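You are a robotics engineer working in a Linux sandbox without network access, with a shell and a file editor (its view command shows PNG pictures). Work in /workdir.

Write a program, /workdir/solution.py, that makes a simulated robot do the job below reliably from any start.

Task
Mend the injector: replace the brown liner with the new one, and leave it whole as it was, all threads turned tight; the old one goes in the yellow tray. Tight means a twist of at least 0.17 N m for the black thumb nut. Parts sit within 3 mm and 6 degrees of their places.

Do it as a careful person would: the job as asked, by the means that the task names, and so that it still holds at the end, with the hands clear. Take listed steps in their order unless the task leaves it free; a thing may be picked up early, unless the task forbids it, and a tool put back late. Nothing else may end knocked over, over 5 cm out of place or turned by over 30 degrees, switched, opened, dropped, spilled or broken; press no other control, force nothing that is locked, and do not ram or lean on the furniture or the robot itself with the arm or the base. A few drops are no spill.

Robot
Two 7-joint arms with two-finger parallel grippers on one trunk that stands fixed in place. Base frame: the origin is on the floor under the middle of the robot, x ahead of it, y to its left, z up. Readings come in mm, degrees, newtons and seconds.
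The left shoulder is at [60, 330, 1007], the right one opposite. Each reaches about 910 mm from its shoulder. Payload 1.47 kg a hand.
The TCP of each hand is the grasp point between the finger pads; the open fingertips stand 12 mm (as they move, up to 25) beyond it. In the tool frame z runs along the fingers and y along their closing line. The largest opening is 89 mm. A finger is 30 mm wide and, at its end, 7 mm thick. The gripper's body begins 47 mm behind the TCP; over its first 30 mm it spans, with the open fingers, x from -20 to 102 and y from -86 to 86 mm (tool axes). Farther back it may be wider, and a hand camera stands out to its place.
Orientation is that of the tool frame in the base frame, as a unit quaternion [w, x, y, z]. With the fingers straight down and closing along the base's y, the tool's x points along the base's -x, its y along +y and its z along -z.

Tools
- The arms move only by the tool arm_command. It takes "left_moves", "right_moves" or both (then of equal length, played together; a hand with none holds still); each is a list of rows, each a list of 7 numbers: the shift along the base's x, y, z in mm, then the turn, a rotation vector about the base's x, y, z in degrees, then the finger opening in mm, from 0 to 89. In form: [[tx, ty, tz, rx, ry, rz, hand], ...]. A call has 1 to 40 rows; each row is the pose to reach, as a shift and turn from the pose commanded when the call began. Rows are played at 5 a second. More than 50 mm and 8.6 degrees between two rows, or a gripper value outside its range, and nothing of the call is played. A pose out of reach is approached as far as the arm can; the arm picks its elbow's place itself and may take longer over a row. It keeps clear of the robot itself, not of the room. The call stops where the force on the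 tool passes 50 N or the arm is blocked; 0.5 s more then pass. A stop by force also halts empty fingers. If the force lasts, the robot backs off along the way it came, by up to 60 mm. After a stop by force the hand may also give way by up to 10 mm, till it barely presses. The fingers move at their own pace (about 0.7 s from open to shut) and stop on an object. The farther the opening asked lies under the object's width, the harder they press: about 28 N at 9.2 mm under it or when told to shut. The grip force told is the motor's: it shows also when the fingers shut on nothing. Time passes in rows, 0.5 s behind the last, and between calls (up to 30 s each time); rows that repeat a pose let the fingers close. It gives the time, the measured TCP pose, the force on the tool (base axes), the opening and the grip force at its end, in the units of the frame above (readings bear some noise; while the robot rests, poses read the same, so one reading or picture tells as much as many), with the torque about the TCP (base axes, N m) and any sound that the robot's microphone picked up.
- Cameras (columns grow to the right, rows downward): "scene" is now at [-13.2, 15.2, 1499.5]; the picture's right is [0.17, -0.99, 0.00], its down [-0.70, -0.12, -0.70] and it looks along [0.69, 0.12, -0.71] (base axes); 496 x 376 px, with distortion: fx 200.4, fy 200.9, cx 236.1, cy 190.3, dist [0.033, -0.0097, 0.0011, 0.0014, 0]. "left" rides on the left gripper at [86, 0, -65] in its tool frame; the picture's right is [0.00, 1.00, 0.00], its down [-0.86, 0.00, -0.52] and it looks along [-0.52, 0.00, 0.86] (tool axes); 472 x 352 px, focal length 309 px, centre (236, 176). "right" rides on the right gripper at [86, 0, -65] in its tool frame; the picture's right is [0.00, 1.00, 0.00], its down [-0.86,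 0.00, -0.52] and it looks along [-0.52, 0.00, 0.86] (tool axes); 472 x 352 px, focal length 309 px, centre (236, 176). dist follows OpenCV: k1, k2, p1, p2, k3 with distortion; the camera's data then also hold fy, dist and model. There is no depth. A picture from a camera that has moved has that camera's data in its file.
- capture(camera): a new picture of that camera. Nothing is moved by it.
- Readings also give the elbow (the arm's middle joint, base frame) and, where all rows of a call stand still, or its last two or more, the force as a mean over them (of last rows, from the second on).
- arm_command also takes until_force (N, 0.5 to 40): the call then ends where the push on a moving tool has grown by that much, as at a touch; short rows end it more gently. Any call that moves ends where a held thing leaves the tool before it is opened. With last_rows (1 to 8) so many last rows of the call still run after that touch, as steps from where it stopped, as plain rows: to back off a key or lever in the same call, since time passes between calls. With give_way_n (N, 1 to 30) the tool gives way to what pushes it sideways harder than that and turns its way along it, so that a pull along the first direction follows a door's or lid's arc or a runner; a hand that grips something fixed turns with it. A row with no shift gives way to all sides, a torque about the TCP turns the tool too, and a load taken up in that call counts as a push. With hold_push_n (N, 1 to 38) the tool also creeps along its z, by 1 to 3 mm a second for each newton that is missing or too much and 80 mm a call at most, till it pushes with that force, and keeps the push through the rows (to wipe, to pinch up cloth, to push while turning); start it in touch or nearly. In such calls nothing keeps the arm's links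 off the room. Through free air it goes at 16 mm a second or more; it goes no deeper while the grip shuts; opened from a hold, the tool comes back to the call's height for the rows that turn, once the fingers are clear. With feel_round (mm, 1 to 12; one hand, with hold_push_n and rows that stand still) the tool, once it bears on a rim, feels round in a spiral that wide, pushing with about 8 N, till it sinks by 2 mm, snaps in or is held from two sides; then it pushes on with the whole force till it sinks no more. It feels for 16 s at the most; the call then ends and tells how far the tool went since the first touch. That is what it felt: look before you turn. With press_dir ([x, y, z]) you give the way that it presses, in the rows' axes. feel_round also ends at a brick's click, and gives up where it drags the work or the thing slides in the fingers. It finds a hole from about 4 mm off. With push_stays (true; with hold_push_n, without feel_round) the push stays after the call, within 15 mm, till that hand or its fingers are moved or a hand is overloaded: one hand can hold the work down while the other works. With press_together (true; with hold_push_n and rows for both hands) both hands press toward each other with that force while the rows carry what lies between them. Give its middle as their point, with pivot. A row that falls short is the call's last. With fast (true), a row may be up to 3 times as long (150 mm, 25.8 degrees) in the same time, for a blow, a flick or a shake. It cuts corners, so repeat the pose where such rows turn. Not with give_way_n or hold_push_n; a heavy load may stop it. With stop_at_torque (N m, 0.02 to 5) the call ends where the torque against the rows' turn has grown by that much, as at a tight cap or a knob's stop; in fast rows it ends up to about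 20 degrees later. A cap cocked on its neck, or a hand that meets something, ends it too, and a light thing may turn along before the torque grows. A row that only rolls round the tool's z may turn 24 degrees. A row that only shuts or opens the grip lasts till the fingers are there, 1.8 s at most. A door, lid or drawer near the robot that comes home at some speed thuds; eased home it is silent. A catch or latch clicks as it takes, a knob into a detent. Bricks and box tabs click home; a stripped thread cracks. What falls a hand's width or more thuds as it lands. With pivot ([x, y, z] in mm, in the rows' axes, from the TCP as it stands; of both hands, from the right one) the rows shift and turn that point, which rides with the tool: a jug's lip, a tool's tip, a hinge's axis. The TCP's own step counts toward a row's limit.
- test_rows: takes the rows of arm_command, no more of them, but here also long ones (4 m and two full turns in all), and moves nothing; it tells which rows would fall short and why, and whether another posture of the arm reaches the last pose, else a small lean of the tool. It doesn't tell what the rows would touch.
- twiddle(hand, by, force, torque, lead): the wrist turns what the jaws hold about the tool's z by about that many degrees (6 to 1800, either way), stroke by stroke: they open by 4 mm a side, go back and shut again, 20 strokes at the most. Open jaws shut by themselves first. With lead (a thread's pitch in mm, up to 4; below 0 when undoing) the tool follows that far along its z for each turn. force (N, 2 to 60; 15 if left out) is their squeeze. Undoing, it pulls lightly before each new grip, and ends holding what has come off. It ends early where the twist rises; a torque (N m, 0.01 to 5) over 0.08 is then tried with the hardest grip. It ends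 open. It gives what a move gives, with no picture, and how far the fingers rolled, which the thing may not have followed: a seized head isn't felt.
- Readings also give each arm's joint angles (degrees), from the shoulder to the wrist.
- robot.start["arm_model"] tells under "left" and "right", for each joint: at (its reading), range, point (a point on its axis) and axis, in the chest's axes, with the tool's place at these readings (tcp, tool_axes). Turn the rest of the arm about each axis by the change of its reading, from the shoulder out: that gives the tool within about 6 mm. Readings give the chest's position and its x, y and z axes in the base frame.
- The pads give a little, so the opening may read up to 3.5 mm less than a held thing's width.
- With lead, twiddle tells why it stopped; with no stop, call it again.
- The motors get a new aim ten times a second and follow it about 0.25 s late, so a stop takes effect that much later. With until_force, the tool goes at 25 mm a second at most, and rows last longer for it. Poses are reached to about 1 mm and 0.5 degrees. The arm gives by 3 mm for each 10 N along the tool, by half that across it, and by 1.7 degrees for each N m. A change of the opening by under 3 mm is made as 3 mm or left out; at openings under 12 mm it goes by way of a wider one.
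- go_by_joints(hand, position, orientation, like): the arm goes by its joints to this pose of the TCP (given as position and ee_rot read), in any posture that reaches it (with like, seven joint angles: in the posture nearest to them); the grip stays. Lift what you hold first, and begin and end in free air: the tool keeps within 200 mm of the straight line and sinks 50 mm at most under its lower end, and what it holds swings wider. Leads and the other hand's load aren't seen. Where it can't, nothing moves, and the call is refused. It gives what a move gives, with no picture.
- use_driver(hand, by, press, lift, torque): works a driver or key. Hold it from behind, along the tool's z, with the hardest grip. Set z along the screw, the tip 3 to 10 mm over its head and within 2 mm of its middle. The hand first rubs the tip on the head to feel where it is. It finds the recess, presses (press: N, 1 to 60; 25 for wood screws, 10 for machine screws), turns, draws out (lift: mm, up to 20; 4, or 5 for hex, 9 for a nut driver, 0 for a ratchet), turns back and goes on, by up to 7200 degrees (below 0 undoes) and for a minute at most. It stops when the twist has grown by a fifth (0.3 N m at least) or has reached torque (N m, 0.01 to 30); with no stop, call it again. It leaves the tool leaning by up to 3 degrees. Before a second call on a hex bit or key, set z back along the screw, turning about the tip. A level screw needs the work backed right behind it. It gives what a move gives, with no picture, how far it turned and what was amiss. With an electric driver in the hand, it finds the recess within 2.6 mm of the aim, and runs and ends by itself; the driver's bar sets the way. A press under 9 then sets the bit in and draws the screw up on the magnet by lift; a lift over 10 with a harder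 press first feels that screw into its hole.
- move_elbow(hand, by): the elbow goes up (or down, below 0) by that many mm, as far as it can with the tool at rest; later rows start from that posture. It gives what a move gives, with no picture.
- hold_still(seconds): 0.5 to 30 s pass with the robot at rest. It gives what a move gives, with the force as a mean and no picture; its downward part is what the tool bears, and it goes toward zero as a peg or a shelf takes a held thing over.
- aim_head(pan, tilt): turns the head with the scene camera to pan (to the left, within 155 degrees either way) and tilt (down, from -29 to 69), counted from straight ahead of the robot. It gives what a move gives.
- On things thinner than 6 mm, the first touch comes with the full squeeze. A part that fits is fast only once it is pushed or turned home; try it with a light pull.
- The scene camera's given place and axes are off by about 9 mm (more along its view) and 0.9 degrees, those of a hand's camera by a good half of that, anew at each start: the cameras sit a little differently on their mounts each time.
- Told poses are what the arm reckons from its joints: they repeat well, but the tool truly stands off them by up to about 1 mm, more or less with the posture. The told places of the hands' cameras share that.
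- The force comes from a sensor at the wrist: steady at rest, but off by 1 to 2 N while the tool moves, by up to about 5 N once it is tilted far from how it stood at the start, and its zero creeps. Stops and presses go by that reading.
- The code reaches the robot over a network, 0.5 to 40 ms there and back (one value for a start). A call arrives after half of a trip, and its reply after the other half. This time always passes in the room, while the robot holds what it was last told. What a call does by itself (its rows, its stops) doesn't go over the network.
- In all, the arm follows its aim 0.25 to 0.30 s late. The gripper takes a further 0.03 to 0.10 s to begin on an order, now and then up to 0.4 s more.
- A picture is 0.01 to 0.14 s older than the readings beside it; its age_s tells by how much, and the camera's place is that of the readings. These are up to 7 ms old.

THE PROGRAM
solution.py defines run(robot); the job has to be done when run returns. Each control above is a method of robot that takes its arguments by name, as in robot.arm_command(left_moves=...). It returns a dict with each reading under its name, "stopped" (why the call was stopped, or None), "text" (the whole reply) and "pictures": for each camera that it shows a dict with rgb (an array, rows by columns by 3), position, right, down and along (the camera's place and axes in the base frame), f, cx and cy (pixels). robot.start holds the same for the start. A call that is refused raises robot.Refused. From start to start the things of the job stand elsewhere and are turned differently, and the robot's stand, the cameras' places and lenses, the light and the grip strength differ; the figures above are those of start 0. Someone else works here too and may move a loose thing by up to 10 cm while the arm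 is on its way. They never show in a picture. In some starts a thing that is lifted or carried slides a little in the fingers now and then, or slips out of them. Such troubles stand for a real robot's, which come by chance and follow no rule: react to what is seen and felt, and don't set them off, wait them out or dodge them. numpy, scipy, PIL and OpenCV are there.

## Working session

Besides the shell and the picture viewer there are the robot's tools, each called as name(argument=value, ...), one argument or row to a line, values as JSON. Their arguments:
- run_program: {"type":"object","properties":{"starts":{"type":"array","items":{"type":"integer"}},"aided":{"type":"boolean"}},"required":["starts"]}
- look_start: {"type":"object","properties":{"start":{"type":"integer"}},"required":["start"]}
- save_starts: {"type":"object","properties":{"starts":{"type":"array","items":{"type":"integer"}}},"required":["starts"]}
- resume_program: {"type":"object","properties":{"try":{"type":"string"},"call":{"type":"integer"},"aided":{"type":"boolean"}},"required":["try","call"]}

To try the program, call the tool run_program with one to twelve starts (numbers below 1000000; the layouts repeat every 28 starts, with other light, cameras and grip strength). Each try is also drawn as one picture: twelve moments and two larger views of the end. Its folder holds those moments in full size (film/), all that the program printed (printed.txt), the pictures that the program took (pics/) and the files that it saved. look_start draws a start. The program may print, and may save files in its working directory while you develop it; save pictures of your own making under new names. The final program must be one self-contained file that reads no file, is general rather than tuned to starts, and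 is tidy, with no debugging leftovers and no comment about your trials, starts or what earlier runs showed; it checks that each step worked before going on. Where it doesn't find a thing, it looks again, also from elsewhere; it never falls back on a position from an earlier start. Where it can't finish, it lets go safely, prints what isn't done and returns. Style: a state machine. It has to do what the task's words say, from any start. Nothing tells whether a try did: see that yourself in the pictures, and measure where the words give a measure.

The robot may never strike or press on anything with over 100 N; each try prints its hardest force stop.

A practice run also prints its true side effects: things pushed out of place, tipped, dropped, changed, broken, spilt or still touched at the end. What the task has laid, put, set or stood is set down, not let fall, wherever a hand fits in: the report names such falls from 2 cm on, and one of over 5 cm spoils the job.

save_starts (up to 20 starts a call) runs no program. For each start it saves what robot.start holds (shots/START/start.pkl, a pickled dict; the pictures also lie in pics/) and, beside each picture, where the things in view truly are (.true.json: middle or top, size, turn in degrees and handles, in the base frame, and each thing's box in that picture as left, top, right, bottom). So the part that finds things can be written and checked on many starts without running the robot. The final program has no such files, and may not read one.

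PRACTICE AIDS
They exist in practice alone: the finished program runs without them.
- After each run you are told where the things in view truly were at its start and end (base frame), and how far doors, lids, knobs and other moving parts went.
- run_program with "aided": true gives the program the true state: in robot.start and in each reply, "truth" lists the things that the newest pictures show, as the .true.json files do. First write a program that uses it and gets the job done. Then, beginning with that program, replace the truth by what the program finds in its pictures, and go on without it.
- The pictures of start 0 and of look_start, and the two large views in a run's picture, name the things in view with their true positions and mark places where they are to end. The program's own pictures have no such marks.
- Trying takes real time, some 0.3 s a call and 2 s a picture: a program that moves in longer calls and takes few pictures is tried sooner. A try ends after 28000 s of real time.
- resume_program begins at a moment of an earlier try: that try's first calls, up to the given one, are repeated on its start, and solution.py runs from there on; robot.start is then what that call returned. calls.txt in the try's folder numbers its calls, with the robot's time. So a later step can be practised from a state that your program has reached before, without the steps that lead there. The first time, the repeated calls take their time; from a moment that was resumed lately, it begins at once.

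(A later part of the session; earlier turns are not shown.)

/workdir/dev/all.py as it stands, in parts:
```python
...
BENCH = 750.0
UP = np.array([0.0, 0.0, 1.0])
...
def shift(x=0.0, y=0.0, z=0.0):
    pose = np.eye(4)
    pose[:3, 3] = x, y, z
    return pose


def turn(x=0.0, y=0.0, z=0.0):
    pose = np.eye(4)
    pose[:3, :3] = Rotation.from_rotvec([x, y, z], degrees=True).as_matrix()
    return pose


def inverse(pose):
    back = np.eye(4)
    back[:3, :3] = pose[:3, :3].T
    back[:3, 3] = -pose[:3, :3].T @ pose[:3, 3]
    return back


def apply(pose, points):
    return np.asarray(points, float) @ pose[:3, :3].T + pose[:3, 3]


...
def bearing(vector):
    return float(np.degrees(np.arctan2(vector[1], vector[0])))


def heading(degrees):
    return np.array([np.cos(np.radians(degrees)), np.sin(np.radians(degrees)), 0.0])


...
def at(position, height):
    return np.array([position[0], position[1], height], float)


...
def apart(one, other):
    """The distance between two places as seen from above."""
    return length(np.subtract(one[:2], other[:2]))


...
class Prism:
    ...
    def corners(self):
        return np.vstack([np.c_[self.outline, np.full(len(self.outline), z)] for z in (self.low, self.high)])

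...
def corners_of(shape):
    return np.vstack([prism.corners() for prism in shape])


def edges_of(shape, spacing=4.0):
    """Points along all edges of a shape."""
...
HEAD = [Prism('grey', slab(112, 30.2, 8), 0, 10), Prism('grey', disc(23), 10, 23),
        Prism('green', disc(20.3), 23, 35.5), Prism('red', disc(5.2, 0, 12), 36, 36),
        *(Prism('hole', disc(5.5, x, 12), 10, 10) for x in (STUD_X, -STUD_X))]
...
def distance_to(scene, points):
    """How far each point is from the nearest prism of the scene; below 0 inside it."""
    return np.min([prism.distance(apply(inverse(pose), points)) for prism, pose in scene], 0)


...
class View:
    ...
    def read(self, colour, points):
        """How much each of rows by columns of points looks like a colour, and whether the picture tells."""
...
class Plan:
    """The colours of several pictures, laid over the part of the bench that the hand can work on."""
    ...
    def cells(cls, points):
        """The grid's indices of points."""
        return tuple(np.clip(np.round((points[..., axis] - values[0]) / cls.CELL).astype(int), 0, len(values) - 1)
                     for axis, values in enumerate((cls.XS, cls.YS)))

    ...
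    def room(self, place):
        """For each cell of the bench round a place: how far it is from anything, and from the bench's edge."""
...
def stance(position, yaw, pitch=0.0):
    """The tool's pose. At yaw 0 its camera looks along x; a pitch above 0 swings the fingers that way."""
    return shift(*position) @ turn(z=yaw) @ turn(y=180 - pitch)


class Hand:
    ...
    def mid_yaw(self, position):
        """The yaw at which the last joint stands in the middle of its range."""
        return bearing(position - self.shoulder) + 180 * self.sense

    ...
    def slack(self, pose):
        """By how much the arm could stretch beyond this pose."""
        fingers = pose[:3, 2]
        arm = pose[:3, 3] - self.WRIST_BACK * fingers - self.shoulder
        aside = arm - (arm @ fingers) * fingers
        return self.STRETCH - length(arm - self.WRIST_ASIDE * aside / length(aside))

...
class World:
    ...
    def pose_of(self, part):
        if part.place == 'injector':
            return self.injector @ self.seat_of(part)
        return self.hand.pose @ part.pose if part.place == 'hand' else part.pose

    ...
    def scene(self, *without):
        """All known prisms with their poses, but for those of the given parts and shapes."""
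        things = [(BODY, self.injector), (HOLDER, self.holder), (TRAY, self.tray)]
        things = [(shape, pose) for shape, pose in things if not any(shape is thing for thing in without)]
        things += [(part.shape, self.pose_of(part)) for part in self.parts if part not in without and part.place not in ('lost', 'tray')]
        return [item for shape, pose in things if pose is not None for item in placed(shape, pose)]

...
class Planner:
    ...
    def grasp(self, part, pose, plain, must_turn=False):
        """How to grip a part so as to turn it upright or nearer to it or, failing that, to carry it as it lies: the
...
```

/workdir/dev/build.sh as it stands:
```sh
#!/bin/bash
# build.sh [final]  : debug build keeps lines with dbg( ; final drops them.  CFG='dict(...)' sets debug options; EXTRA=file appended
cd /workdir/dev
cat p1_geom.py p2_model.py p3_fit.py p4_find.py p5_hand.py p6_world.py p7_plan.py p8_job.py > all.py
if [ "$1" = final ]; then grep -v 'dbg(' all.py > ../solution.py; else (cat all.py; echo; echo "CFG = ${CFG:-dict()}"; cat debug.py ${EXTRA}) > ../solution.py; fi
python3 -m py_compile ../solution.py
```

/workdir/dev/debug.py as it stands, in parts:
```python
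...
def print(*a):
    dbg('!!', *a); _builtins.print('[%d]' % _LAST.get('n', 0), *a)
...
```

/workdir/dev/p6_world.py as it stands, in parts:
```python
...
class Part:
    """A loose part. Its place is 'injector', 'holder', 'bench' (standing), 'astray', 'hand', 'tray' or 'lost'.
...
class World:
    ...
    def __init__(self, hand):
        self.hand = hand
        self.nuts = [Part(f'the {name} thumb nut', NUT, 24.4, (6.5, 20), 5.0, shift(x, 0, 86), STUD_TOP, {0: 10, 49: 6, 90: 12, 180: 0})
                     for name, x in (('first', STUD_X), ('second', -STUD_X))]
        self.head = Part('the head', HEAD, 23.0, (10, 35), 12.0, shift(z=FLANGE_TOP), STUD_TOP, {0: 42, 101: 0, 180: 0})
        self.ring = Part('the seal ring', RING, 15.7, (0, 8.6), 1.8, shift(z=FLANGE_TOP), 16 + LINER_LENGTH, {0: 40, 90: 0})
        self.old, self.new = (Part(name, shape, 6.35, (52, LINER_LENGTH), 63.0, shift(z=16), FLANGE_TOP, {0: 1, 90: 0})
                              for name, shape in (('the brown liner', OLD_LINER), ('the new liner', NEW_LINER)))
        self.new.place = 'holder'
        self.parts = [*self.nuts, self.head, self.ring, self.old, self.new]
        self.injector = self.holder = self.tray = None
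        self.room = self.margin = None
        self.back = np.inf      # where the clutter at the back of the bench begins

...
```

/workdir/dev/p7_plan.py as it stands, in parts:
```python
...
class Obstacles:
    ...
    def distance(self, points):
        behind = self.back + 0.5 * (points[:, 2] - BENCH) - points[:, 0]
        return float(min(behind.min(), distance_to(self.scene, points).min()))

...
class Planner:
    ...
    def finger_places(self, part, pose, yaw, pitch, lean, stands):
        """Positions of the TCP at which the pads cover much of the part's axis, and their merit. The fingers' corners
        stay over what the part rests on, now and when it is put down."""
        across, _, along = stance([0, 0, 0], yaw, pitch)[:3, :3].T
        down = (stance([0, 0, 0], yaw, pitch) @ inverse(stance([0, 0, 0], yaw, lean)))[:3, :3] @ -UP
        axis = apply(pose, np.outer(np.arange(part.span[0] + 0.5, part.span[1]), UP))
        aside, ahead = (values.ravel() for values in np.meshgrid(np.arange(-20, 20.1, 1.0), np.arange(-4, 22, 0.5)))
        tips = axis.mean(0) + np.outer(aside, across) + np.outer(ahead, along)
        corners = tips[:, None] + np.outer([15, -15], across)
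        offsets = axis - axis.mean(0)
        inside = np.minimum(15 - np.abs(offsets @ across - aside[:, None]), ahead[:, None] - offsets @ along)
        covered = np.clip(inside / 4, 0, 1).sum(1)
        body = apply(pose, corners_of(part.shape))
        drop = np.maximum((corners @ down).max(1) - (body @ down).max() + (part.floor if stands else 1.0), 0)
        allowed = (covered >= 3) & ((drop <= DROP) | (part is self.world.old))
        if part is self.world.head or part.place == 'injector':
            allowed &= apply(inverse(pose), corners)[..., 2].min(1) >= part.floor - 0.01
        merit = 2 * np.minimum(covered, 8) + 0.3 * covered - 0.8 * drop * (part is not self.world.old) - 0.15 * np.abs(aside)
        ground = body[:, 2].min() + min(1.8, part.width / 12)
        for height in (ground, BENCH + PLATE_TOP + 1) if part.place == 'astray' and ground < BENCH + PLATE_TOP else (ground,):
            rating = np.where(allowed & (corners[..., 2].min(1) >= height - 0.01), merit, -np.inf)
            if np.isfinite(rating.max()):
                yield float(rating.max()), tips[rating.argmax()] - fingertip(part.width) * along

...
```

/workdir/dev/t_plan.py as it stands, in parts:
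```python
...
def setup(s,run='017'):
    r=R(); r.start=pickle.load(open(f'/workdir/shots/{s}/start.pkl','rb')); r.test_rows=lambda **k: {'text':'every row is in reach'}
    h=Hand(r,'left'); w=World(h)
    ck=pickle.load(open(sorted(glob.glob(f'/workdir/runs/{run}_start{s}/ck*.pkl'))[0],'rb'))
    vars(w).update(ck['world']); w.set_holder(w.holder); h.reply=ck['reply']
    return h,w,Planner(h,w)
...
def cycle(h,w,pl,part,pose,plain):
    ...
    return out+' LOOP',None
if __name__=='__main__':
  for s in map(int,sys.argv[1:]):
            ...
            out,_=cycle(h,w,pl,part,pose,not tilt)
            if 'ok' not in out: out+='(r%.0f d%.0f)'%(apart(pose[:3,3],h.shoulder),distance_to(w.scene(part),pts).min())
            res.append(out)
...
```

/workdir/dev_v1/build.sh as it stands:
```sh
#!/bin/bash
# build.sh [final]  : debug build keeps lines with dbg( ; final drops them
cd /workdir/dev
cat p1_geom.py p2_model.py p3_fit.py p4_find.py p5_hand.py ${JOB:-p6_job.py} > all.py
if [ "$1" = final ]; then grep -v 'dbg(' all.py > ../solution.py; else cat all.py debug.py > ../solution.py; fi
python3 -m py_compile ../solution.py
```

View /tmp/a.png

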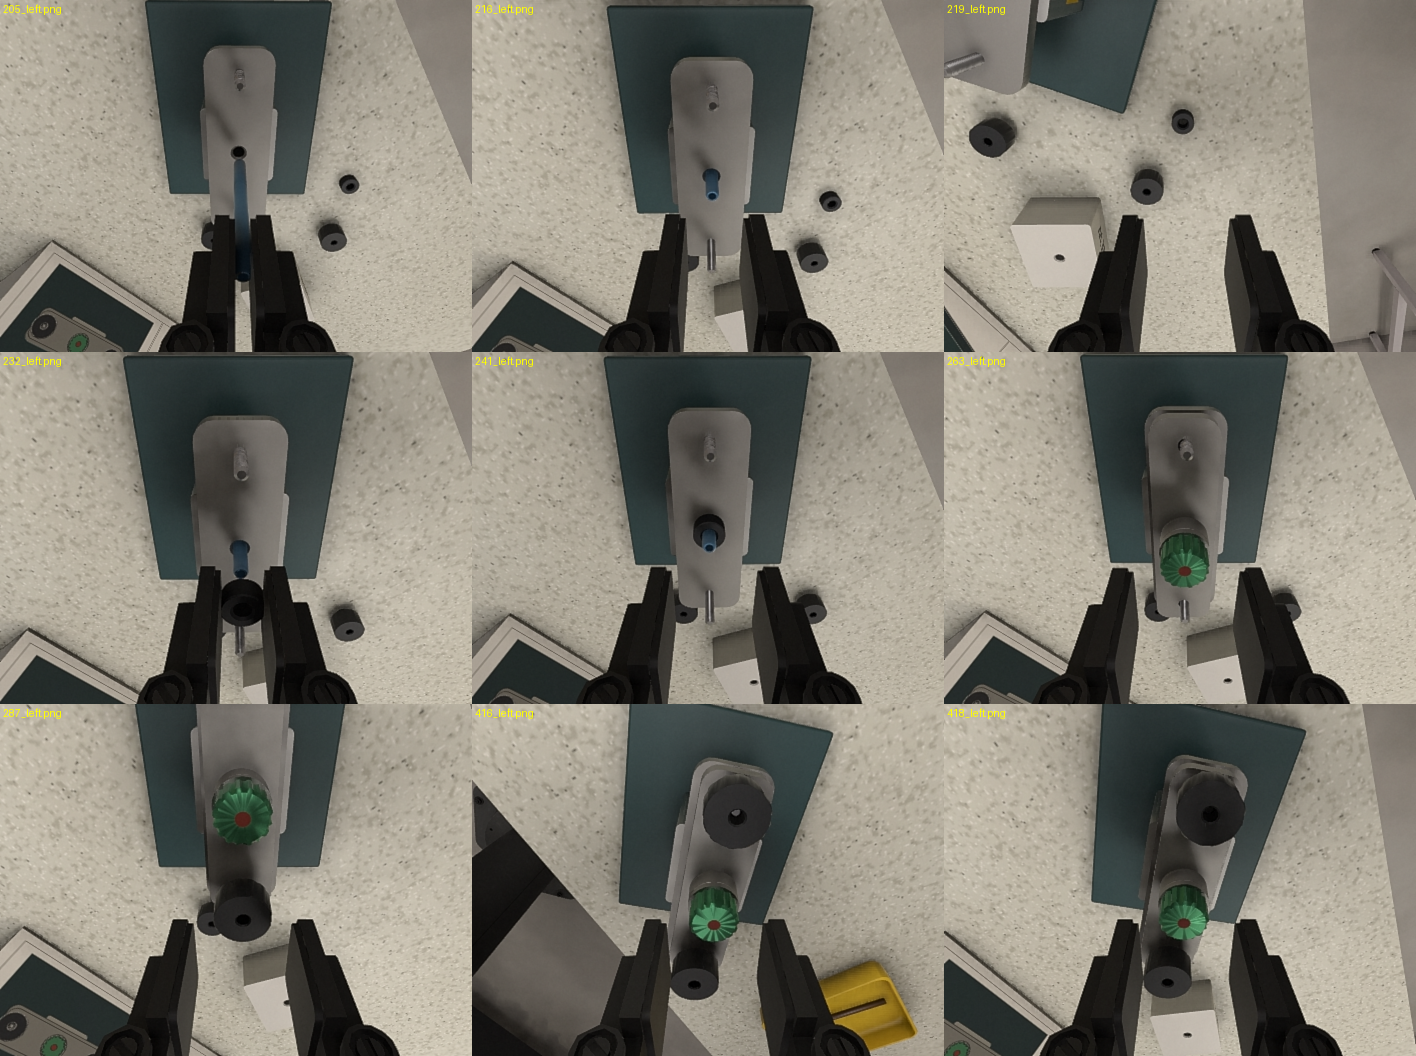

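```bash
cd /workdir/dev; cat > t_why.py <<'EOF'
exec(open('/workdir/dev/t_plan.py').read().split("if __name__")[0])
from collections import Counter
def why(h,w,pl,part,pose):
    got={}
    orig=pl.possible
    def spy(choices,obs):
        got['c'],got['o']=choices,obs; return iter(())
    pl.possible=spy; pl.grasp(part,pose,False); pl.possible=orig
    obs=got['o']; out=[]
    for merit,pos,yaw,pitch,lean,stands in sorted(got['c'],key=lambda c:(c[2],c[3])):
        tool=stance(pos,yaw,pitch); r=''
        if h.slack(stance(pos+35*UP,yaw,pitch))<=3: r='reach'
        else:
            for rise in (0,12,35,60):
                t=stance(pos+rise*UP,yaw,pitch); P=apply(t,obs.gripper_points)
                if (obs.back+0.5*(P[:,2]-BENCH)-P[:,0]).min()<0.2: r='back'; break
                hit=[(pr.colour,g.colour) for pr,ps in obs.scene for g in obs.gripper if min(distance_to([(pr,ps)],apply(t,edges_of([g],10))).min(),distance_to([(g,t)],apply(ps,edges_of([pr]))).min())<0.2]
                if hit: r='%s/%s@%d'%(*hit[0],rise); break
        out.append((round(yaw-h.mid_yaw(pos)),int(pitch),r))
    return list(dict.fromkeys(out))
if __name__=='__main__':
  for s in map(int,sys.argv[1:]):
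    h,w,pl=setup(s); rng=np.random.default_rng(s)
    if s in(14,20,24): w.injector=shift(*(-30*heading(bearing(w.injector[:3,3]-h.shoulder))))@w.injector
    print('start',s,'back',w.back,'inj',w.injector[:3,3])
    for part in w.parts[:4]:
        out,pose=cycle(h,w,pl,part,w.pose_of(part),True); part.place,part.pose='bench',pose
    for part,tilt in((w.head,101),(w.nuts[0],90),(w.ring,90),(w.old,90)):
      keep=part.place,part.pose; n=0
      while n<6:
            pose=turn(z=rng.uniform(0,360))@turn(y=tilt)@turn(z=90); c=apply(pose,corners_of(part.shape))
            pose=shift(*(w.injector[:3,3]+rng.normal(size=3)*[70,110,0]-at(c.mean(0),c[:,2].min())))@pose
            pts=apply(pose,edges_of(part.shape)); part.place,part.pose='astray',pose
            if distance_to(w.scene(part),pts).min()<1 or w.room[Plan.cells(pts)].min()<1: continue
            n+=1
            if not pl.grasp(part,pose,False): print('  ',part.name[4:9],pose[:2,3].round(),'r%.0f d%.0f'%(apart(pose[:3,3],h.shoulder),distance_to(w.scene(part),pts).min()),why(h,w,pl,part,pose),flush=True)
      part.place,part.pose=keep
EOF
export OMP_NUM_THREADS=1; (timeout 500 python3 t_why.py 0 > /tmp/w0.txt 2>&1 &) ; timeout 500 python3 t_why.py 11 > /tmp/w1.txt 2>&1; sleep 5; cat /tmp/w0.txt /tmp/w1.txt | cut -c1-420
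```

```text
start 0 back 898.0 inj [670.21 250.36 750.  ]
   head [773. 227.] r720 d28 [(-18, -60, 'column/body@0'), (-18, -45, 'column/body@0'), (-18, -30, 'grey/body@0'), (-17, -15, 'grey/finger@0'), (-17, 0, 'reach'), (-17, 15, 'reach'), (-17, 30, 'reach')]
   head [778. 240.] r724 d11 [(-26, -60, 'teal/finger@0'), (-26, -45, 'teal/finger@0'), (-25, -30, 'teal/finger@0'), (-25, -15, 'teal/finger@0'), (-25, 0, 'grey/finger@0'), (-25, 15, 'reach'), (-25, 30, 'reach')]
   head [775. 129.] r743 d8 [(-53, -60, 'column/body@0'), (-53, -45, 'grey/body@0'), (-53, -30, 'grey/finger@0'), (-52, -15, 'reach'), (-52, 0, 'reach'), (-51, 15, 'reach'), (-51, 30, 'reach'), (129, -60, 'reach'), (129, -45, 'reach'), (129, -30, 'reach'), (129, -15, 'reach'), (128, 0, 'reach'), (128, 15, 'reach'), (127, 30, 'column/body@0')]
   head [586. -87.] r671 d41 [(25, -60, 'grey/finger@0'), (25, -45, 'grey/finger@0'), (25, -30, 'grey/finger@0'), (25, -15, 'grey/finger@0'), (24, 0, 'grey/finger@0'), (24, 15, 'reach'), (24, 30, 'reach')]
   first [583. 281.] r526 d12 [(-73, -60, 'teal/finger@0'), (-73, -45, 'grey/body@0'), (-73, -30, 'grey/body@0'), (-72, -15, 'teal/finger@0'), (-73, -15, 'teal/finger@0'), (-72, 0, 'teal/finger@0'), (-72, 15, 'teal/finger@0'), (-71, 30, 'teal/finger@0'), (110, -60, 'teal/finger@0'), (109, -60, 'teal/finger@0'), (109, -45, 'column/finger@0'), (109, -30, 'teal/finger@0'), (108, -15, 'teal/finger@0'), (108, 0, 'teal/fin
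   first [671. 128.] r644 d6 [(-130, -60, 'reach'), (-129, -45, 'reach'), (-129, -30, 'reach'), (-129, -15, 'column/body@0'), (-129, 0, 'grey/body@0'), (-129, 15, 'black/finger@0'), (-128, 30, 'black/finger@0'), (52, -60, 'yellow/body@0'), (52, -45, 'black/finger@0'), (52, -30, 'steel/body@0'), (51, -15, 'steel/body@0'), (51, 0, 'grey/body@0'), (51, 15, 'column/body@0'), (50, 30, 'reach'), (51, 30, 'reach')]
   first [715. 148.] r680 d8 [(-8, -60, 'column/body@0'), (-8, -45, 'column/body@0'), (-8, -30, 'column/body@0'), (-8, -15, 'black/finger@0'), (-8, 0, 'black/finger@0'), (-8, 15, 'reach'), (-8, 30, 'reach')]
   seal  [691. 413.] r636 d5 [(20, -60, 'grey/body@0'), (20, -45, 'grey/body@0'), (20, -30, 'grey/body@0'), (19, -30, 'grey/body@0'), (19, -15, 'white/finger@0'), (19, 0, 'white/finger@0'), (19, 15, 'white/finger@0'), (19, 30, 'reach')]
   brown [772. 360.] r712 d22 [(-10, 0, 'reach'), (-11, 0, 'reach')]
   brown [549. 190.] r509 d29 [(-42, 0, 'grey/body@0'), (-46, 0, 'grey/body@0'), (138, 0, 'grey/body@0'), (134, 0, 'grey/body@0')]
   brown [599. 426.] r548 d6 [(-114, 0, 'green/finger@0'), (-109, 0, 'grey/finger@0'), (66, 0, 'green/finger@0'), (71, 0, 'grey/finger@0')]
   brown [ 689. -165.] r800 d123 [(-117, 0, 'reach'), (-120, 0, 'reach'), (63, 0, 'reach'), (60, 0, 'reach')]
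start 11 back 807.8 inj [650.46 209.09 750.  ]
   head [504. 387.] r448 d74 [(-25, -60, 'grey/finger@0'), (-25, -45, 'grey/finger@0'), (-25, -30, 'grey/finger@0'), (-25, -15, 'grey/finger@0'), (-25, 0, 'grey/finger@0'), (-24, 0, 'grey/finger@0'), (-24, 15, 'grey/finger@12'), (-24, 30, 'white/body@0')]
   head [577.  28.] r599 d7 [(-3, -60, 'grey/finger@0'), (-3, -45, 'grey/finger@0'), (-3, -30, 'grey/finger@0'), (-3, -15, 'grey/finger@0'), (-3, 0, 'grey/finger@0'), (-3, 15, 'grey/finger@12'), (-3, 30, 'reach')]
   head [725. 130.] r694 d10 [(-76, -60, 'back'), (-76, -45, 'column/body@0'), (-76, -30, 'column/body@0'), (-76, -15, 'grey/finger@0'), (-75, 0, 'grey/finger@0'), (-75, 15, 'reach'), (-74, 30, 'reach'), (106, -60, 'reach'), (106, -45, 'reach'), (106, -30, 'reach'), (105, -15, 'reach'), (105, 0, 'grey/body@0'), (105, 0, 'brown/body@0'), (104, 15, 'column/body@0'), (104, 30, 'back')]
   head [782. 209.] r732 d25 [(-150, -60, 'reach'), (-150, -45, 'reach'), (-150, -30, 'reach'), (-150, -15, 'reach'), (-150, 0, 'reach'), (-149, 15, 'back'), (-149, 30, 'back'), (31, -60, 'back'), (31, -45, 'back'), (31, -30, 'back'), (31, -15, 'back'), (30, 0, 'reach'), (30, 15, 'reach'), (30, 30, 'reach')]
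   head [618.  40.] r629 d4 [(5, -60, 'black/finger@0'), (5, -45, 'black/finger@0'), (5, -30, 'black/finger@0'), (5, -15, 'black/finger@0'), (5, 0, 'black/finger@0'), (5, 15, 'black/finger@0'), (5, 30, 'reach')]
   first [726. 394.] r670 d6 [(-41, -60, 'white/finger@0'), (-40, -60, 'white/finger@0'), (-40, -45, 'white/finger@0'), (-40, -30, 'white/finger@0'), (-40, -15, 'white/finger@0'), (-40, 0, 'back'), (-40, 15, 'reach'), (-39, 30, 'reach'), (141, -60, 'reach'), (141, -45, 'reach'), (141, -30, 'reach'), (140, -15, 'reach'), (140, 0, 'white/finger@0'), (140, 15, 'white/finger@0'), (140, 30, 'white/finger@0')]
   first [695. 436.] r644 d24 [(-40, -60, 'white/finger@0'), (-40, -45, 'white/finger@0'), (-40, -30, 'white/finger@0'), (-39, -15, 'white/finger@0'), (-39, 0, 'back'), (-39, 15, 'back'), (-39, 30, 'reach'), (142, -60, 'reach'), (141, -60, 'reach'), (141, -45, 'reach'), (141, -30, 'reach'), (141, -15, 'white/finger@0'), (141, 0, 'blue/body@0'), (141, 15, 'white/finger@0'), (140, 30, 'white/finger@0')]
   first [569. 135.] r545 d14 [(-11, -60, 'grey/finger@35'), (-11, -45, 'steel/body@0'), (-11, -30, 'grey/finger@0'), (-11, -15, 'grey/finger@0'), (-11, 0, 'grey/finger@0'), (-11, 15, 'column/body@0'), (-10, 30, 'column/body@0'), (-11, 30, 'column/body@0')]
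   seal  [592. 281.] r534 d3 [(-119, -60, 'white/body@0'), (-119, -60, 'grey/body@0'), (-119, -45, 'grey/body@0'), (-118, -30, 'grey/body@0'), (-118, -15, 'grey/body@0'), (-118, 0, 'grey/body@0'), (-118, 15, 'column/body@0'), (-118, 30, 'column/body@0'), (-117, 0, 'grey/body@0'), (63, -60, 'column/body@0'), (63, -45, 'column/body@0'), (62, -30, 'column/body@0'), (62, -15, 'column/body@0'), (61, 0, 'grey/body@0'), (62
   seal  [716. 311.] r656 d10 [(-91, -60, 'white/finger@0'), (-90, -60, 'white/finger@0'), (-90, -45, 'white/finger@0'), (-90, -30, 'white/finger@0'), (-90, -15, 'steel/body@0'), (-89, 0, 'grey/body@0'), (-89, 15, 'column/body@0'), (-89, 30, 'column/body@0'), (-89, -15, 'steel/body@0'), (92, -60, 'column/body@0'), (91, -60, 'column/body@0'), (91, -45, 'column/body@0'), (91, -30, 'column/body@0'), (91, -15, 'steel/bod
   brown [749. 448.] r699 d57 [(-73, 0, 'reach'), (-77, 0, 'back'), (107, 0, 'reach'), (103, 0, 'back')]
   brown [667.  38.] r673 d6 [(27, 0, 'yellow/finger@0'), (25, 0, 'reach')]
```

```bash
cd /workdir; grep -h "held" runs/017_start*/log.txt | awk '{print $(NF-2)}' | sort -n | uniq -c | tr '\n' ';'; echo; grep -h "!!" runs/017_start*/log.txt; grep -c . runs/017_start11/log.txt; grep -n -B6 -A25 "slipped" runs/017_start11/log.txt | cut -c1-200 | head -70
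```

```text
      2 5.9;      4 6.0;      3 6.1;      1 6.3;      2 6.4;      4 6.5;      1 15.0;      5 15.2;      2 15.3;      1 15.4;      1 15.6;      1 15.7;      3 16.0;      2 16.1;      2 22.7;     11 22.8;      4 22.9;      3 23.9;      4 24.0;      1 24.1;      2 24.3;      1 24.4;      5 24.5;     10 24.8;      3 24.9;      2 25.0;      1 25.3;
[217 459s v28] !! take: the fingers shut to 12.8 mm instead of 23.0
[425 844s v58] !! The injector is mended.
[213 448s v28] !! fit: it slipped out of the fingers
[413 825s v59] !! The injector is mended.
[252 511s v33] !! take: the head isn't where it was
[458 903s v66] !! The injector is mended.
[395 779s v48] !! The injector is mended.
[416 811s v54] !! The injector is mended.
[411 818s v55] !! The injector is mended.
[385 775s v48] !! The injector is mended.
[365 740s v48] !! The injector is mended.
172
68-[202 426s v26] the seal ring injector [ 0.1 -0.6  1.5  0.  -0.   0. ] 1.0 30
69-[202 426s v26] == take the head
70-[207 431s v28] the head bench [-0.2  0.   0.   0.   0.   0.1] 0.72 360
71-[207 431s v28] choice 209.51 [590.2  89.7 787.2] 132.37 0.0 0.0 True
72-[211 445s v28] held [ 0.  -0.2 14.8] 22.8 0.0 True
73-[212 447s v28] == fit the head
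74:[213 448s v28] !! fit: it slipped out of the fingers
75-[213 448s v28] == recover the head
76-[214 449s v28] == search the head
77-[224 461s v32] again injector 0.77 [-0.3 -1.1  0. ] -1.44
78-[224 461s v32] again tray 0.84 [ 2.4 -2.   0. ] 0.73
79-[224 461s v32] again rod 0.22 [592. 182. 750.]
80-[224 461s v32] speck [574.  76. 782.] 0.5 -0.02
81-[232 472s v36] speck [574.  76. 766.] 0.51 -0.0
82-[232 472s v36] the head lost [-1.4 -4.3 -2.3 -9.1  1.1  1.3] 0.75 751
83-[232 472s v36] the head lost [-0.8  0.3 -0.2 -2.   1.6 -2.3] 0.16 120
84-[232 472s v36] the head lost [-0.8  1.4 -1.4  2.8  0.8  1.7] 0.13 125
85-[232 472s v36] the head lost [ 0.4 -2.3 -3.1 -5.5 -1.9  4.9] 0.27 265
86-[232 472s v36] the head lost [-1.9  4.   0.1  8.3  3.   4. ] 0.15 147
87-[232 472s v36] the head lost [ 0.2  2.2 -0.6  2.  -2.6 -0.6] 0.19 188
88-[232 472s v36] found the head bench [573.5  74.7 768.2] 0.0 0.0
89-[232 472s v36] == take the head
90-[237 484s v38] the head bench [-0.  0.  0. -0.  0. -0.] 0.76 381
91-[237 484s v38] choice 199.69 [573.5  74.7 786.7] 136.66 0.0 -0.0 True
92-[241 498s v38] held [-0.2  0.4 14.3] 22.8 -0.0 True
93-[242 499s v38] == fit the head
94-[246 505s v39] the injector [ 0.4 -0.2 -0.1] 0.93 197
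95-[246 505s v39] the head hand [-0.2 -0.   0.3 -0.  -0.  -0. ] 0.62 61
96-[253 515s v39] gap 13.11 [-0.2  0.3 -0.7]
97-[256 518s v40] the injector [ 0.1  0.2 -0. ] 0.99 210
98-[256 518s v40] the head hand [-0.1  0.   0.   0.   0.   0. ] 0.63 62
99-[261 529s v40] gap 0.71 [-0.1 -0.1  1.3]
```

```bash
cd /workdir/dev; python3 - <<'EOF'
import re
p='p7_plan.py'; s=open(p).read()
old="""            allowed &= apply(inverse(pose), corners)[..., 2].min(1) >= part.floor - 0.01
"""
new="""            allowed &= apply(inverse(pose), corners)[..., 2].min(1) >= part.floor - 0.01
        if part is self.world.head and part.place == 'astray':
            way = np.array([rise * UP - back * along for rise in (0, 8, 16, 24) for back in (0, 8, 16, 24, 32)])
            edges = apply(inverse(pose), corners[allowed][:, :, None] + way)
            allowed[allowed] = HEAD[0].distance(edges * [0, 1, 1]).min((1, 2), initial=np.inf) > 2
"""
assert old in s; s=s.replace(old,new); open(p,'w').write(s)
p='p6_world.py'; s=open(p).read()
s=s.replace("Part('the head', HEAD, 23.0,","Part('the head', HEAD, 22.0,"); open(p,'w').write(s)
EOF
cat > t_head.py <<'EOF'
exec(open('/workdir/dev/t_why.py').read().split("if __name__")[0])
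for s in map(int,sys.argv[1:]):
    h,w,pl=setup(s); rng=np.random.default_rng(s)
    if s in(14,20,24): w.injector=shift(*(-30*heading(bearing(w.injector[:3,3]-h.shoulder))))@w.injector
    print('start',s,'back',w.back,'inj',w.injector[:3,3])
    for part in w.parts[:3]:
        out,pose=cycle(h,w,pl,part,w.pose_of(part),True); part.place,part.pose='bench',pose
    part=w.head; spot=part.pose[:3,3].copy(); print('parked',spot); n=0
    while n<10:
        pose=turn(z=rng.uniform(0,360))@turn(y=101)@turn(z=90); c=apply(pose,corners_of(part.shape))
        mid=w.injector[:3,3]+(spot-w.injector[:3,3])*rng.uniform(0.5,1.1)
        pose=shift(*(mid+rng.normal(size=3)*[35,35,0]-at(c.mean(0),c[:,2].min())))@pose
        pts=apply(pose,edges_of(part.shape)); part.place,part.pose='astray',pose
        if distance_to(w.scene(part),pts).min()<1 or w.room[Plan.cells(pts)].min()<1: continue
        n+=1; t0=time.time(); d=distance_to(w.scene(part),pts).min()
        out,_=cycle(h,w,pl,part,pose,False); part.place,part.pose='astray',pose
        print('  ',out,'%.0fs'%(time.time()-t0),'r%.0f d%.0f'%(apart(pose[:3,3],h.shoulder),d),why(h,w,pl,part,pose) if out==' NOGRASP' else '',flush=True)
EOF
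export OMP_NUM_THREADS=1; (timeout 550 python3 t_head.py 0 5 > /tmp/w0.txt 2>&1 &) ; timeout 550 python3 t_head.py 11 9 > /tmp/w1.txt 2>&1; sleep 15; cat /tmp/w0.txt /tmp/w1.txt | cut -c1-330 | sed "s/'//g"
```

```text
Traceback (most recent call last):
  File "/workdir/dev/t_head.py", line 1, in <module>
    exec(open(/workdir/dev/t_why.py).read().split("if __name__")[0])
    ~~~~^^^^^^^^^^^^^^^^^^^^^^^^^^^^^^^^^^^^^^^^^^^^^^^^^^^^^^^^^^^^^^
  File "<string>", line 1
    exec(open(/workdir/dev/t_plan.py).read().split("
                                                     ^
SyntaxError: unterminated string literal (detected at line 1)
Traceback (most recent call last):
  File "/workdir/dev/t_head.py", line 1, in <module>
    exec(open(/workdir/dev/t_why.py).read().split("if __name__")[0])
    ~~~~^^^^^^^^^^^^^^^^^^^^^^^^^^^^^^^^^^^^^^^^^^^^^^^^^^^^^^^^^^^^^^
  File "<string>", line 1
    exec(open(/workdir/dev/t_plan.py).read().split("
                                                     ^
SyntaxError: unterminated string literal (detected at line 1)
```

```bash
cd /workdir/dev; sed -i '1s/.*/exec(open("\/workdir\/dev\/t_why.py").read().rsplit("if __name__",1)[0])/' t_head.py
export OMP_NUM_THREADS=1; (timeout 550 python3 t_head.py 0 5 > /tmp/w0.txt 2>&1 &) ; timeout 550 python3 t_head.py 11 9 > /tmp/w1.txt 2>&1; sleep 15; cat /tmp/w0.txt /tmp/w1.txt | cut -c1-330 | sed "s/'//g"
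```

```text
start 0 back 898.0 inj [670.21 250.36 750.  ]
parked [650. 480. 750.]
    0>-60 ok 2s r591 d24 
    0>-60 ok 2s r587 d64 
    0>-60 ok 2s r607 d5 
    -15>-15 0>-60 ok 2s r627 d25 
    -15>-15 0>-60 ok 2s r571 d16 
    -15>-15 0>-60 ok 2s r563 d25 
    -15>-15 0>-60 ok 3s r595 d27 
    0>-60 ok 2s r624 d14 
    NOGRASP 0s r613 d18 [(-79, -45, white/finger@0), (-79, -30, white/finger@0), (-79, -15, white/finger@0), (-79, 0, white/finger@0), (-79, 15, grey/body@0), (-78, 30, column/body@0), (102, -60, column/body@0), (102, -45, grey/body@0), (102, -30, white/finger@0), (101, -15, white/finger@0), (101, 0, white/f
    -45>30 ok 2s r686 d33 
start 5 back 788.0 inj [550.48  15.   750.  ]
parked [680.  30. 750.]
    NOGRASP 0s r721 d28 [(-123, -60, reach), (-123, -45, reach), (-123, -30, reach), (-123, -15, reach), (-122, 0, reach), (-122, 15, column/body@0), (-122, 30, column/body@0), (58, -45, column/body@0), (58, -30, grey/finger@0), (58, -15, back), (58, 0, reach), (57, 15, reach), (57, 30, reach)]
    -15>-15 0>-60 ok 4s r638 d16 
    0>0 -30>30 ok 3s r721 d41 
    -15>-15 0>-60 ok 4s r715 d17 
    -15>-15 0>-60 ok 4s r683 d18 
    NOGRASP 0s r714 d62 [(-1, -45, grey/finger@0), (-1, -30, grey/finger@0), (-1, -15, back), (-1, 0, reach), (-1, 15, reach), (-1, 30, reach)]
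    0>0 -30>30 ok 3s r694 d32 
    NOGRASP 0s r692 d14 [(31, -60, teal/finger@0), (31, -45, column/body@0), (31, -30, teal/finger@0), (31, -15, teal/finger@0), (30, 0, teal/finger@0), (30, 15, reach), (30, 30, reach)]
    -15>-15 0>-60 ok 4s r691 d13 
    -30>30 ok 3s r702 d33 
start 11 back 807.8 inj [650.46 209.09 750.  ]
parked [700. 100. 750.]
    15>15 0>-60 ok 4s r703 d19 
    -15>-15 -60>30 ok 3s r704 d33 
    15>15 0>-60 ok 4s r704 d21 
    -15>-15 0>-60 ok 3s r685 d11 
    0>0 0>-60 ok 3s r707 d20 
    0>0 0>-60 ok 3s r722 d22 
    0>-60 ok 2s r686 d28 
    0>0 0>-60 ok 3s r707 d16 
    -15>-15 -60>30 ok 3s r705 d22 
    NOGRASP 0s r727 d27 [(-38, -60, column/finger@0), (-38, -45, column/body@0), (-38, -30, column/body@0), (-38, -15, back), (-38, 0, back), (-38, 15, reach), (-37, 30, reach), (142, -45, reach), (143, -30, reach), (142, -15, reach), (142, 0, grey/body@0), (142, 15, column/body@0), (142, 30, column/body
start 9 back 866.0 inj [575.77 119.97 750.  ]
parked [600. 270. 750.]
    0>0 0>-60 ok 3s r468 d35 
    NOGRASP 0s r537 d13 [(-23, -45, grey/finger@0), (-23, -30, grey/finger@0), (-23, -15, grey/body@0), (-23, 0, grey/body@0), (-22, 15, grey/body@0), (-22, 30, black/body@0)]
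    -60>30 ok 2s r546 d16 
    0>-60 ok 2s r489 d23 
    -15>-15 -30>30 ok 2s r493 d38 
    0>-60 ok 2s r509 d12 
    0>-60 ok 1s r481 d28 
    0>-60 ok 2s r544 d27 
    NOGRASP 0s r508 d11 [(-145, -45, grey/finger@0), (-145, -30, steel/body@0), (-145, -15, grey/body@0), (-145, 0, grey/body@0), (-145, 15, grey/body@0), (-145, 30, grey/body@0), (36, -60, grey/body@0), (36, -45, grey/body@0), (35, -30, grey/body@0), (35, -15, grey/body@0), (35, 0, grey/body@0), (35, 15, 
    -60>30 ok 2s r549 d10 
```

```bash
cd /workdir/dev; ./build.sh
```

```text
(no output)
```

run_program(
  starts=[29,31,32,34,35,36,38,40,41,43,46,47],
  aided=true,
)

```text
start 29: the program ran to its end; ended at 825 s after 405 calls; force stops 0; side effects: none; picture: runs/020_start29/film.png
truly, at the start (base frame, mm): injector body middle [589.0, 226.0, 799.0], turned -63.0 degrees; new liner middle [634.0, 410.0, 793.0], turned -107.0 degrees; injector head middle [589.0, 226.0, 844.0], turned -63.0 degrees; black thumb nut middle [569.0, 266.0, 846.0], turned -63.0 degrees; black thumb nut middle [610.0, 186.0, 846.0], turned -63.0 degrees; split scrap top [609.0, -14.0, 754.0], turned -54.0 degrees; yellow tray middle [609.0, -14.0, 762.0], turned -54.0 degrees; liner holder middle [634.0, 410.0, 767.0], turned -107.0 degrees
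truly, at the end (base frame, mm): injector body middle [588.0, 226.0, 799.0], turned -64.0 degrees; injector head middle [588.0, 226.0, 844.0], turned -64.0 degrees; black thumb nut middle [568.0, 267.0, 846.0], turned -64.0 degrees; black thumb nut middle [608.0, 186.0, 846.0], turned 4.0 degrees; split scrap top [610.0, -14.0, 754.0], turned -54.0 degrees; liner holder middle [634.0, 410.0, 767.0], turned -107.0 degrees
[190] take: the fingers shut to 5.9 mm instead of 15.7
[405] The injector is mended.
real time 575 s

start 31: the program ran to its end; ended at 765 s after 378 calls; force stops 0; side effects: none; picture: runs/020_start31/film.png
truly, at the start (base frame, mm): injector body middle [567.0, 80.0, 799.0], turned -83.0 degrees; new liner middle [683.0, 311.0, 793.0], turned -95.0 degrees; injector head middle [567.0, 80.0, 844.0], turned -83.0 degrees; black thumb nut middle [561.0, 125.0, 846.0], turned -83.0 degrees; black thumb nut middle [572.0, 36.0, 846.0], turned -83.0 degrees; split scrap top [643.0, -135.0, 754.0], turned -94.0 degrees; liner holder middle [683.0, 311.0, 767.0], turned -95.0 degrees; yellow tray middle [643.0, -135.0, 762.0], turned -94.0 degrees
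truly, at the end (base frame, mm): injector body middle [566.0, 81.0, 799.0], turned -83.0 degrees; injector head middle [567.0, 82.0, 844.0], turned -83.0 degrees; black thumb nut middle [561.0, 126.0, 846.0], turned 3.0 degrees; black thumb nut middle [572.0, 37.0, 846.0], turned -56.0 degrees; brown liner middle [657.0, -137.0, 757.0], turned 82.0 degrees; split scrap top [643.0, -135.0, 754.0], turned -94.0 degrees; liner holder middle [683.0, 311.0, 767.0], turned -95.0 degrees
[378] The injector is mended.
real time 524 s

start 32: the program ran to its end; ended at 748 s after 366 calls; force stops 0; side effects: none; picture: runs/020_start32/film.png
truly, at the start (base frame, mm): injector body middle [606.0, 79.0, 799.0], turned -62.0 degrees; new liner middle [614.0, 277.0, 793.0], turned -95.0 degrees; injector head middle [606.0, 79.0, 844.0], turned -62.0 degrees; black thumb nut middle [585.0, 119.0, 846.0], turned -62.0 degrees; black thumb nut middle [627.0, 39.0, 846.0], turned -62.0 degrees; split scrap top [629.0, -180.0, 754.0], turned -112.0 degrees; liner holder middle [614.0, 277.0, 767.0], turned -95.0 degrees; yellow tray middle [629.0, -180.0, 762.0], turned -112.0 degrees
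truly, at the end (base frame, mm): injector body middle [606.0, 80.0, 799.0], turned -62.0 degrees; injector head middle [606.0, 80.0, 844.0], turned -62.0 degrees; black thumb nut middle [585.0, 119.0, 846.0], turned 107.0 degrees; black thumb nut middle [627.0, 40.0, 846.0], turned 91.0 degrees; brown liner middle [638.0, -194.0, 757.0], turned -115.0 degrees; split scrap top [629.0, -181.0, 754.0], turned -112.0 degrees; liner holder middle [614.0, 277.0, 767.0], turned -95.0 degrees
[366] The injector is mended.
real time 515 s

start 34: the program ran to its end; ended at 795 s after 384 calls; force stops 0; side effects: none; picture: runs/020_start34/film.png
truly, at the start (base frame, mm): injector body middle [520.0, 132.0, 799.0], turned -51.0 degrees; new liner middle [598.0, 370.0, 793.0], turned -81.0 degrees; injector head middle [520.0, 132.0, 844.0], turned -51.0 degrees; black thumb nut middle [492.0, 166.0, 846.0], turned -51.0 degrees; black thumb nut middle [549.0, 97.0, 846.0], turned -51.0 degrees; split scrap top [571.0, -70.0, 754.0], turned -85.0 degrees; yellow tray middle [571.0, -70.0, 762.0], turned -85.0 degrees; liner holder middle [598.0, 370.0, 767.0], turned -81.0 degrees; headspace cap middle [805.0, -110.0, 821.0], turned -90.0 degrees; headspace cap middle [813.0, -162.0, 821.0], turned -90.0 degrees; injector leaflet middle [818.0, 338.0, 883.0], turned -85.0 degrees; headspace cap middle [805.0, -214.0, 821.0], turned -90.0 degrees; vial cap middle [804.0, -51.0, 782.0], turned -90.0 degrees; headspace vial middle [805.0, -110.0, 787.0], turned -90.0 degrees; vial cap middle [804.0, 7.0, 782.0], turned -90.0 degrees; headspace vial middle [813.0, -162.0, 787.0], turned -90.0 degrees
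truly, at the end (base frame, mm): injector body middle [521.0, 132.0, 799.0], turned -51.0 degrees; injector head middle [521.0, 132.0, 844.0], turned -51.0 degrees; black thumb nut middle [492.0, 167.0, 846.0], turned 18.0 degrees; black thumb nut middle [549.0, 97.0, 846.0], turned 72.0 degrees; brown liner middle [584.0, -75.0, 757.0], turned 67.0 degrees; split scrap top [571.0, -70.0, 754.0], turned -85.0 degrees; liner holder middle [597.0, 370.0, 767.0], turned -81.0 degrees
[384] The injector is mended.
real time 563 s

start 35: the program ran to its end; ended at 780 s after 396 calls; force stops 0; side effects: none; picture: runs/020_start35/film.png
truly, at the start (base frame, mm): injector body middle [573.0, 80.0, 799.0], turned -35.0 degrees; new liner middle [618.0, 262.0, 793.0], turned -97.0 degrees; injector head middle [573.0, 80.0, 844.0], turned -35.0 degrees; black thumb nut middle [536.0, 106.0, 846.0], turned -35.0 degrees; black thumb nut middle [610.0, 54.0, 846.0], turned -35.0 degrees; split scrap top [640.0, -175.0, 754.0], turned -77.0 degrees; yellow tray middle [640.0, -175.0, 762.0], turned -77.0 degrees; liner holder middle [618.0, 262.0, 767.0], turned -97.0 degrees
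truly, at the end (base frame, mm): injector body middle [574.0, 81.0, 799.0], turned -36.0 degrees; injector head middle [574.0, 81.0, 844.0], turned -36.0 degrees; black thumb nut middle [537.0, 107.0, 846.0], turned 80.0 degrees; black thumb nut middle [610.0, 54.0, 846.0], turned 170.0 degrees; brown liner middle [654.0, -176.0, 757.0], turned -85.0 degrees; split scrap top [640.0, -175.0, 754.0], turned -77.0 degrees; liner holder middle [618.0, 262.0, 767.0], turned -97.0 degrees
[396] The injector is mended.
real time 549 s

start 36: the program ran to its end; ended at 766 s after 377 calls; force stops 0; side effects: none; picture: runs/020_start36/film.png
truly, at the start (base frame, mm): injector body middle [549.0, 195.0, 799.0], turned -63.0 degrees; new liner middle [640.0, 364.0, 793.0], turned -101.0 degrees; injector head middle [549.0, 195.0, 844.0], turned -63.0 degrees; black thumb nut middle [529.0, 235.0, 846.0], turned -63.0 degrees; black thumb nut middle [569.0, 155.0, 846.0], turned -63.0 degrees; split scrap top [614.0, -70.0, 754.0], turned -100.0 degrees; yellow tray middle [614.0, -70.0, 762.0], turned -100.0 degrees; liner holder middle [640.0, 364.0, 767.0], turned -101.0 degrees; headspace cap middle [855.0, -110.0, 821.0], turned -90.0 degrees
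truly, at the end (base frame, mm): injector body middle [550.0, 195.0, 799.0], turned -64.0 degrees; injector head middle [550.0, 195.0, 844.0], turned -64.0 degrees; black thumb nut middle [530.0, 235.0, 846.0], turned 28.0 degrees; black thumb nut middle [570.0, 155.0, 846.0], turned 111.0 degrees; brown liner middle [627.0, -78.0, 757.0], turned -95.0 degrees; split scrap top [614.0, -71.0, 754.0], turned -100.0 degrees; liner holder middle [640.0, 364.0, 767.0], turned -101.0 degrees
[377] The injector is mended.
real time 517 s

start 38: the program ran to its end; ended at 798 s after 394 calls; force stops 0; side effects: none; picture: runs/020_start38/film.png
truly, at the start (base frame, mm): injector body middle [582.0, 39.0, 799.0], turned -55.0 degrees; new liner middle [592.0, 268.0, 793.0], turned -109.0 degrees; injector head middle [582.0, 39.0, 844.0], turned -55.0 degrees; black thumb nut middle [556.0, 76.0, 846.0], turned -55.0 degrees; black thumb nut middle [608.0, 2.0, 846.0], turned -55.0 degrees; split scrap top [581.0, -136.0, 754.0], turned -98.0 degrees; liner holder middle [592.0, 268.0, 767.0], turned -109.0 degrees; yellow tray middle [581.0, -136.0, 762.0], turned -98.0 degrees; injector leaflet middle [833.0, 212.0, 883.0], turned -80.0 degrees
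truly, at the end (base frame, mm): injector body middle [581.0, 41.0, 799.0], turned -55.0 degrees; injector head middle [580.0, 41.0, 844.0], turned -55.0 degrees; black thumb nut middle [555.0, 78.0, 846.0], turned -1.0 degrees; black thumb nut middle [606.0, 4.0, 846.0], turned 3.0 degrees; brown liner middle [594.0, -138.0, 757.0], turned 77.0 degrees; split scrap top [582.0, -136.0, 754.0], turned -98.0 degrees; liner holder middle [592.0, 268.0, 767.0], turned -109.0 degrees
[394] The injector is mended.
real time 542 s

start 40: the program ran to its end; ended at 936 s after 464 calls; force stops 0; side effects: none; picture: runs/020_start40/film.png
truly, at the start (base frame, mm): injector body middle [516.0, 68.0, 799.0], turned -109.0 degrees; new liner middle [581.0, 250.0, 793.0], turned -89.0 degrees; injector head middle [516.0, 68.0, 844.0], turned -109.0 degrees; black thumb nut middle [531.0, 110.0, 846.0], turned -109.0 degrees; black thumb nut middle [501.0, 25.0, 846.0], turned -109.0 degrees; split scrap top [536.0, -201.0, 754.0], turned -99.0 degrees; liner holder middle [581.0, 250.0, 767.0], turned -89.0 degrees; yellow tray middle [536.0, -201.0, 762.0], turned -99.0 degrees; injector leaflet middle [833.0, 243.0, 883.0], turned -89.0 degrees; headspace cap middle [805.0, -210.0, 821.0], turned -90.0 degrees
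truly, at the end (base frame, mm): injector body middle [515.0, 68.0, 799.0], turned -109.0 degrees; injector head middle [516.0, 68.0, 844.0], turned 71.0 degrees; black thumb nut middle [530.0, 111.0, 846.0], turned -146.0 degrees; black thumb nut middle [500.0, 26.0, 846.0], turned 59.0 degrees; split scrap top [536.0, -202.0, 754.0], turned -99.0 degrees; liner holder middle [581.0, 250.0, 767.0], turned -89.0 degrees
[223] take: the fingers shut to 11.6 mm instead of 22.0
[464] The injector is mended.
real time 708 s

start 41: the program ran to its end; ended at 792 s after 398 calls; force stops 0; side effects: none; picture: runs/020_start41/film.png
truly, at the start (base frame, mm): injector body middle [609.0, 43.0, 799.0], turned -115.0 degrees; new liner middle [582.0, 202.0, 793.0], turned -96.0 degrees; injector head middle [609.0, 43.0, 844.0], turned -115.0 degrees; black thumb nut middle [627.0, 84.0, 846.0], turned -115.0 degrees; black thumb nut middle [590.0, 3.0, 846.0], turned -115.0 degrees; split scrap top [584.0, -238.0, 754.0], turned -115.0 degrees; yellow tray middle [584.0, -238.0, 762.0], turned -115.0 degrees; liner holder middle [582.0, 202.0, 767.0], turned -96.0 degrees
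truly, at the end (base frame, mm): injector body middle [608.0, 44.0, 799.0], turned -114.0 degrees; injector head middle [609.0, 44.0, 844.0], turned 66.0 degrees; black thumb nut middle [627.0, 85.0, 846.0], turned 55.0 degrees; black thumb nut middle [590.0, 3.0, 846.0], turned -94.0 degrees; split scrap top [584.0, -238.0, 754.0], turned -115.0 degrees; liner holder middle [582.0, 202.0, 767.0], turned -96.0 degrees
[398] The injector is mended.
real time 557 s

start 43: the program ran to its end; ended at 803 s after 408 calls; force stops 0; side effects: none; picture: runs/020_start43/film.png
truly, at the start (base frame, mm): injector body middle [586.0, 48.0, 799.0], turned -106.0 degrees; new liner middle [559.0, 276.0, 793.0], turned -72.0 degrees; injector head middle [586.0, 48.0, 844.0], turned -106.0 degrees; black thumb nut middle [598.0, 91.0, 846.0], turned -106.0 degrees; black thumb nut middle [574.0, 4.0, 846.0], turned -106.0 degrees; split scrap top [521.0, -155.0, 754.0], turned -126.0 degrees; liner holder middle [559.0, 276.0, 767.0], turned -72.0 degrees; yellow tray middle [521.0, -155.0, 762.0], turned -126.0 degrees
truly, at the end (base frame, mm): injector body middle [585.0, 48.0, 799.0], turned -106.0 degrees; injector head middle [585.0, 48.0, 844.0], turned -106.0 degrees; black thumb nut middle [598.0, 91.0, 846.0], turned -113.0 degrees; black thumb nut middle [573.0, 4.0, 846.0], turned -18.0 degrees; brown liner middle [532.0, -163.0, 757.0], turned -121.0 degrees; split scrap top [522.0, -156.0, 754.0], turned -126.0 degrees; liner holder middle [559.0, 276.0, 767.0], turned -72.0 degrees
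[408] The injector is mended.
real time 553 s

start 46: the program ran to its end; ended at 844 s after 421 calls; force stops 0; side effects: none; picture: runs/020_start46/film.png
truly, at the start (base frame, mm): injector body middle [696.0, 199.0, 799.0], turned -91.0 degrees; new liner middle [758.0, 424.0, 793.0], turned -79.0 degrees; injector head middle [696.0, 199.0, 844.0], turned -91.0 degrees; black thumb nut middle [696.0, 244.0, 846.0], turned -91.0 degrees; black thumb nut middle [695.0, 154.0, 846.0], turned -91.0 degrees; split scrap top [783.0, -25.0, 754.0], turned -92.0 degrees; liner holder middle [758.0, 424.0, 767.0], turned -79.0 degrees; yellow tray middle [783.0, -25.0, 762.0], turned -92.0 degrees
truly, at the end (base frame, mm): injector body middle [696.0, 200.0, 799.0], turned -91.0 degrees; injector head middle [696.0, 199.0, 844.0], turned -92.0 degrees; black thumb nut middle [697.0, 245.0, 846.0], turned -105.0 degrees; black thumb nut middle [695.0, 155.0, 846.0], turned 34.0 degrees; split scrap top [782.0, -25.0, 754.0], turned -92.0 degrees
[184] fit: the new liner isn't seen in its place
[304] take: the fingers shut to 14.5 mm instead of 24.4
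[421] The injector is mended.
real time 592 s

start 47: the program ran to its end; ended at 908 s after 437 calls; force stops 0; side effects: none; picture: runs/020_start47/film.png
truly, at the start (base frame, mm): injector body middle [575.0, 40.0, 799.0], turned -97.0 degrees; new liner middle [633.0, 271.0, 793.0], turned -96.0 degrees; injector head middle [575.0, 40.0, 844.0], turned -97.0 degrees; black thumb nut middle [581.0, 85.0, 846.0], turned -97.0 degrees; black thumb nut middle [570.0, -5.0, 846.0], turned -97.0 degrees; split scrap top [609.0, -172.0, 754.0], turned -118.0 degrees; yellow tray middle [609.0, -172.0, 762.0], turned -118.0 degrees; liner holder middle [633.0, 271.0, 767.0], turned -96.0 degrees
truly, at the end (base frame, mm): injector body middle [575.0, 40.0, 799.0], turned -98.0 degrees; injector head middle [575.0, 41.0, 844.0], turned -98.0 degrees; black thumb nut middle [581.0, 85.0, 846.0], turned 13.0 degrees; black thumb nut middle [569.0, -4.0, 846.0], turned 8.0 degrees; brown liner middle [624.0, -171.0, 757.0], turned 60.0 degrees; split scrap top [610.0, -173.0, 754.0], turned -118.0 degrees; liner holder middle [633.0, 271.0, 767.0], turned -96.0 degrees
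[211] fit: it slipped out of the fingers
[437] The injector is mended.
real time 657 s
```

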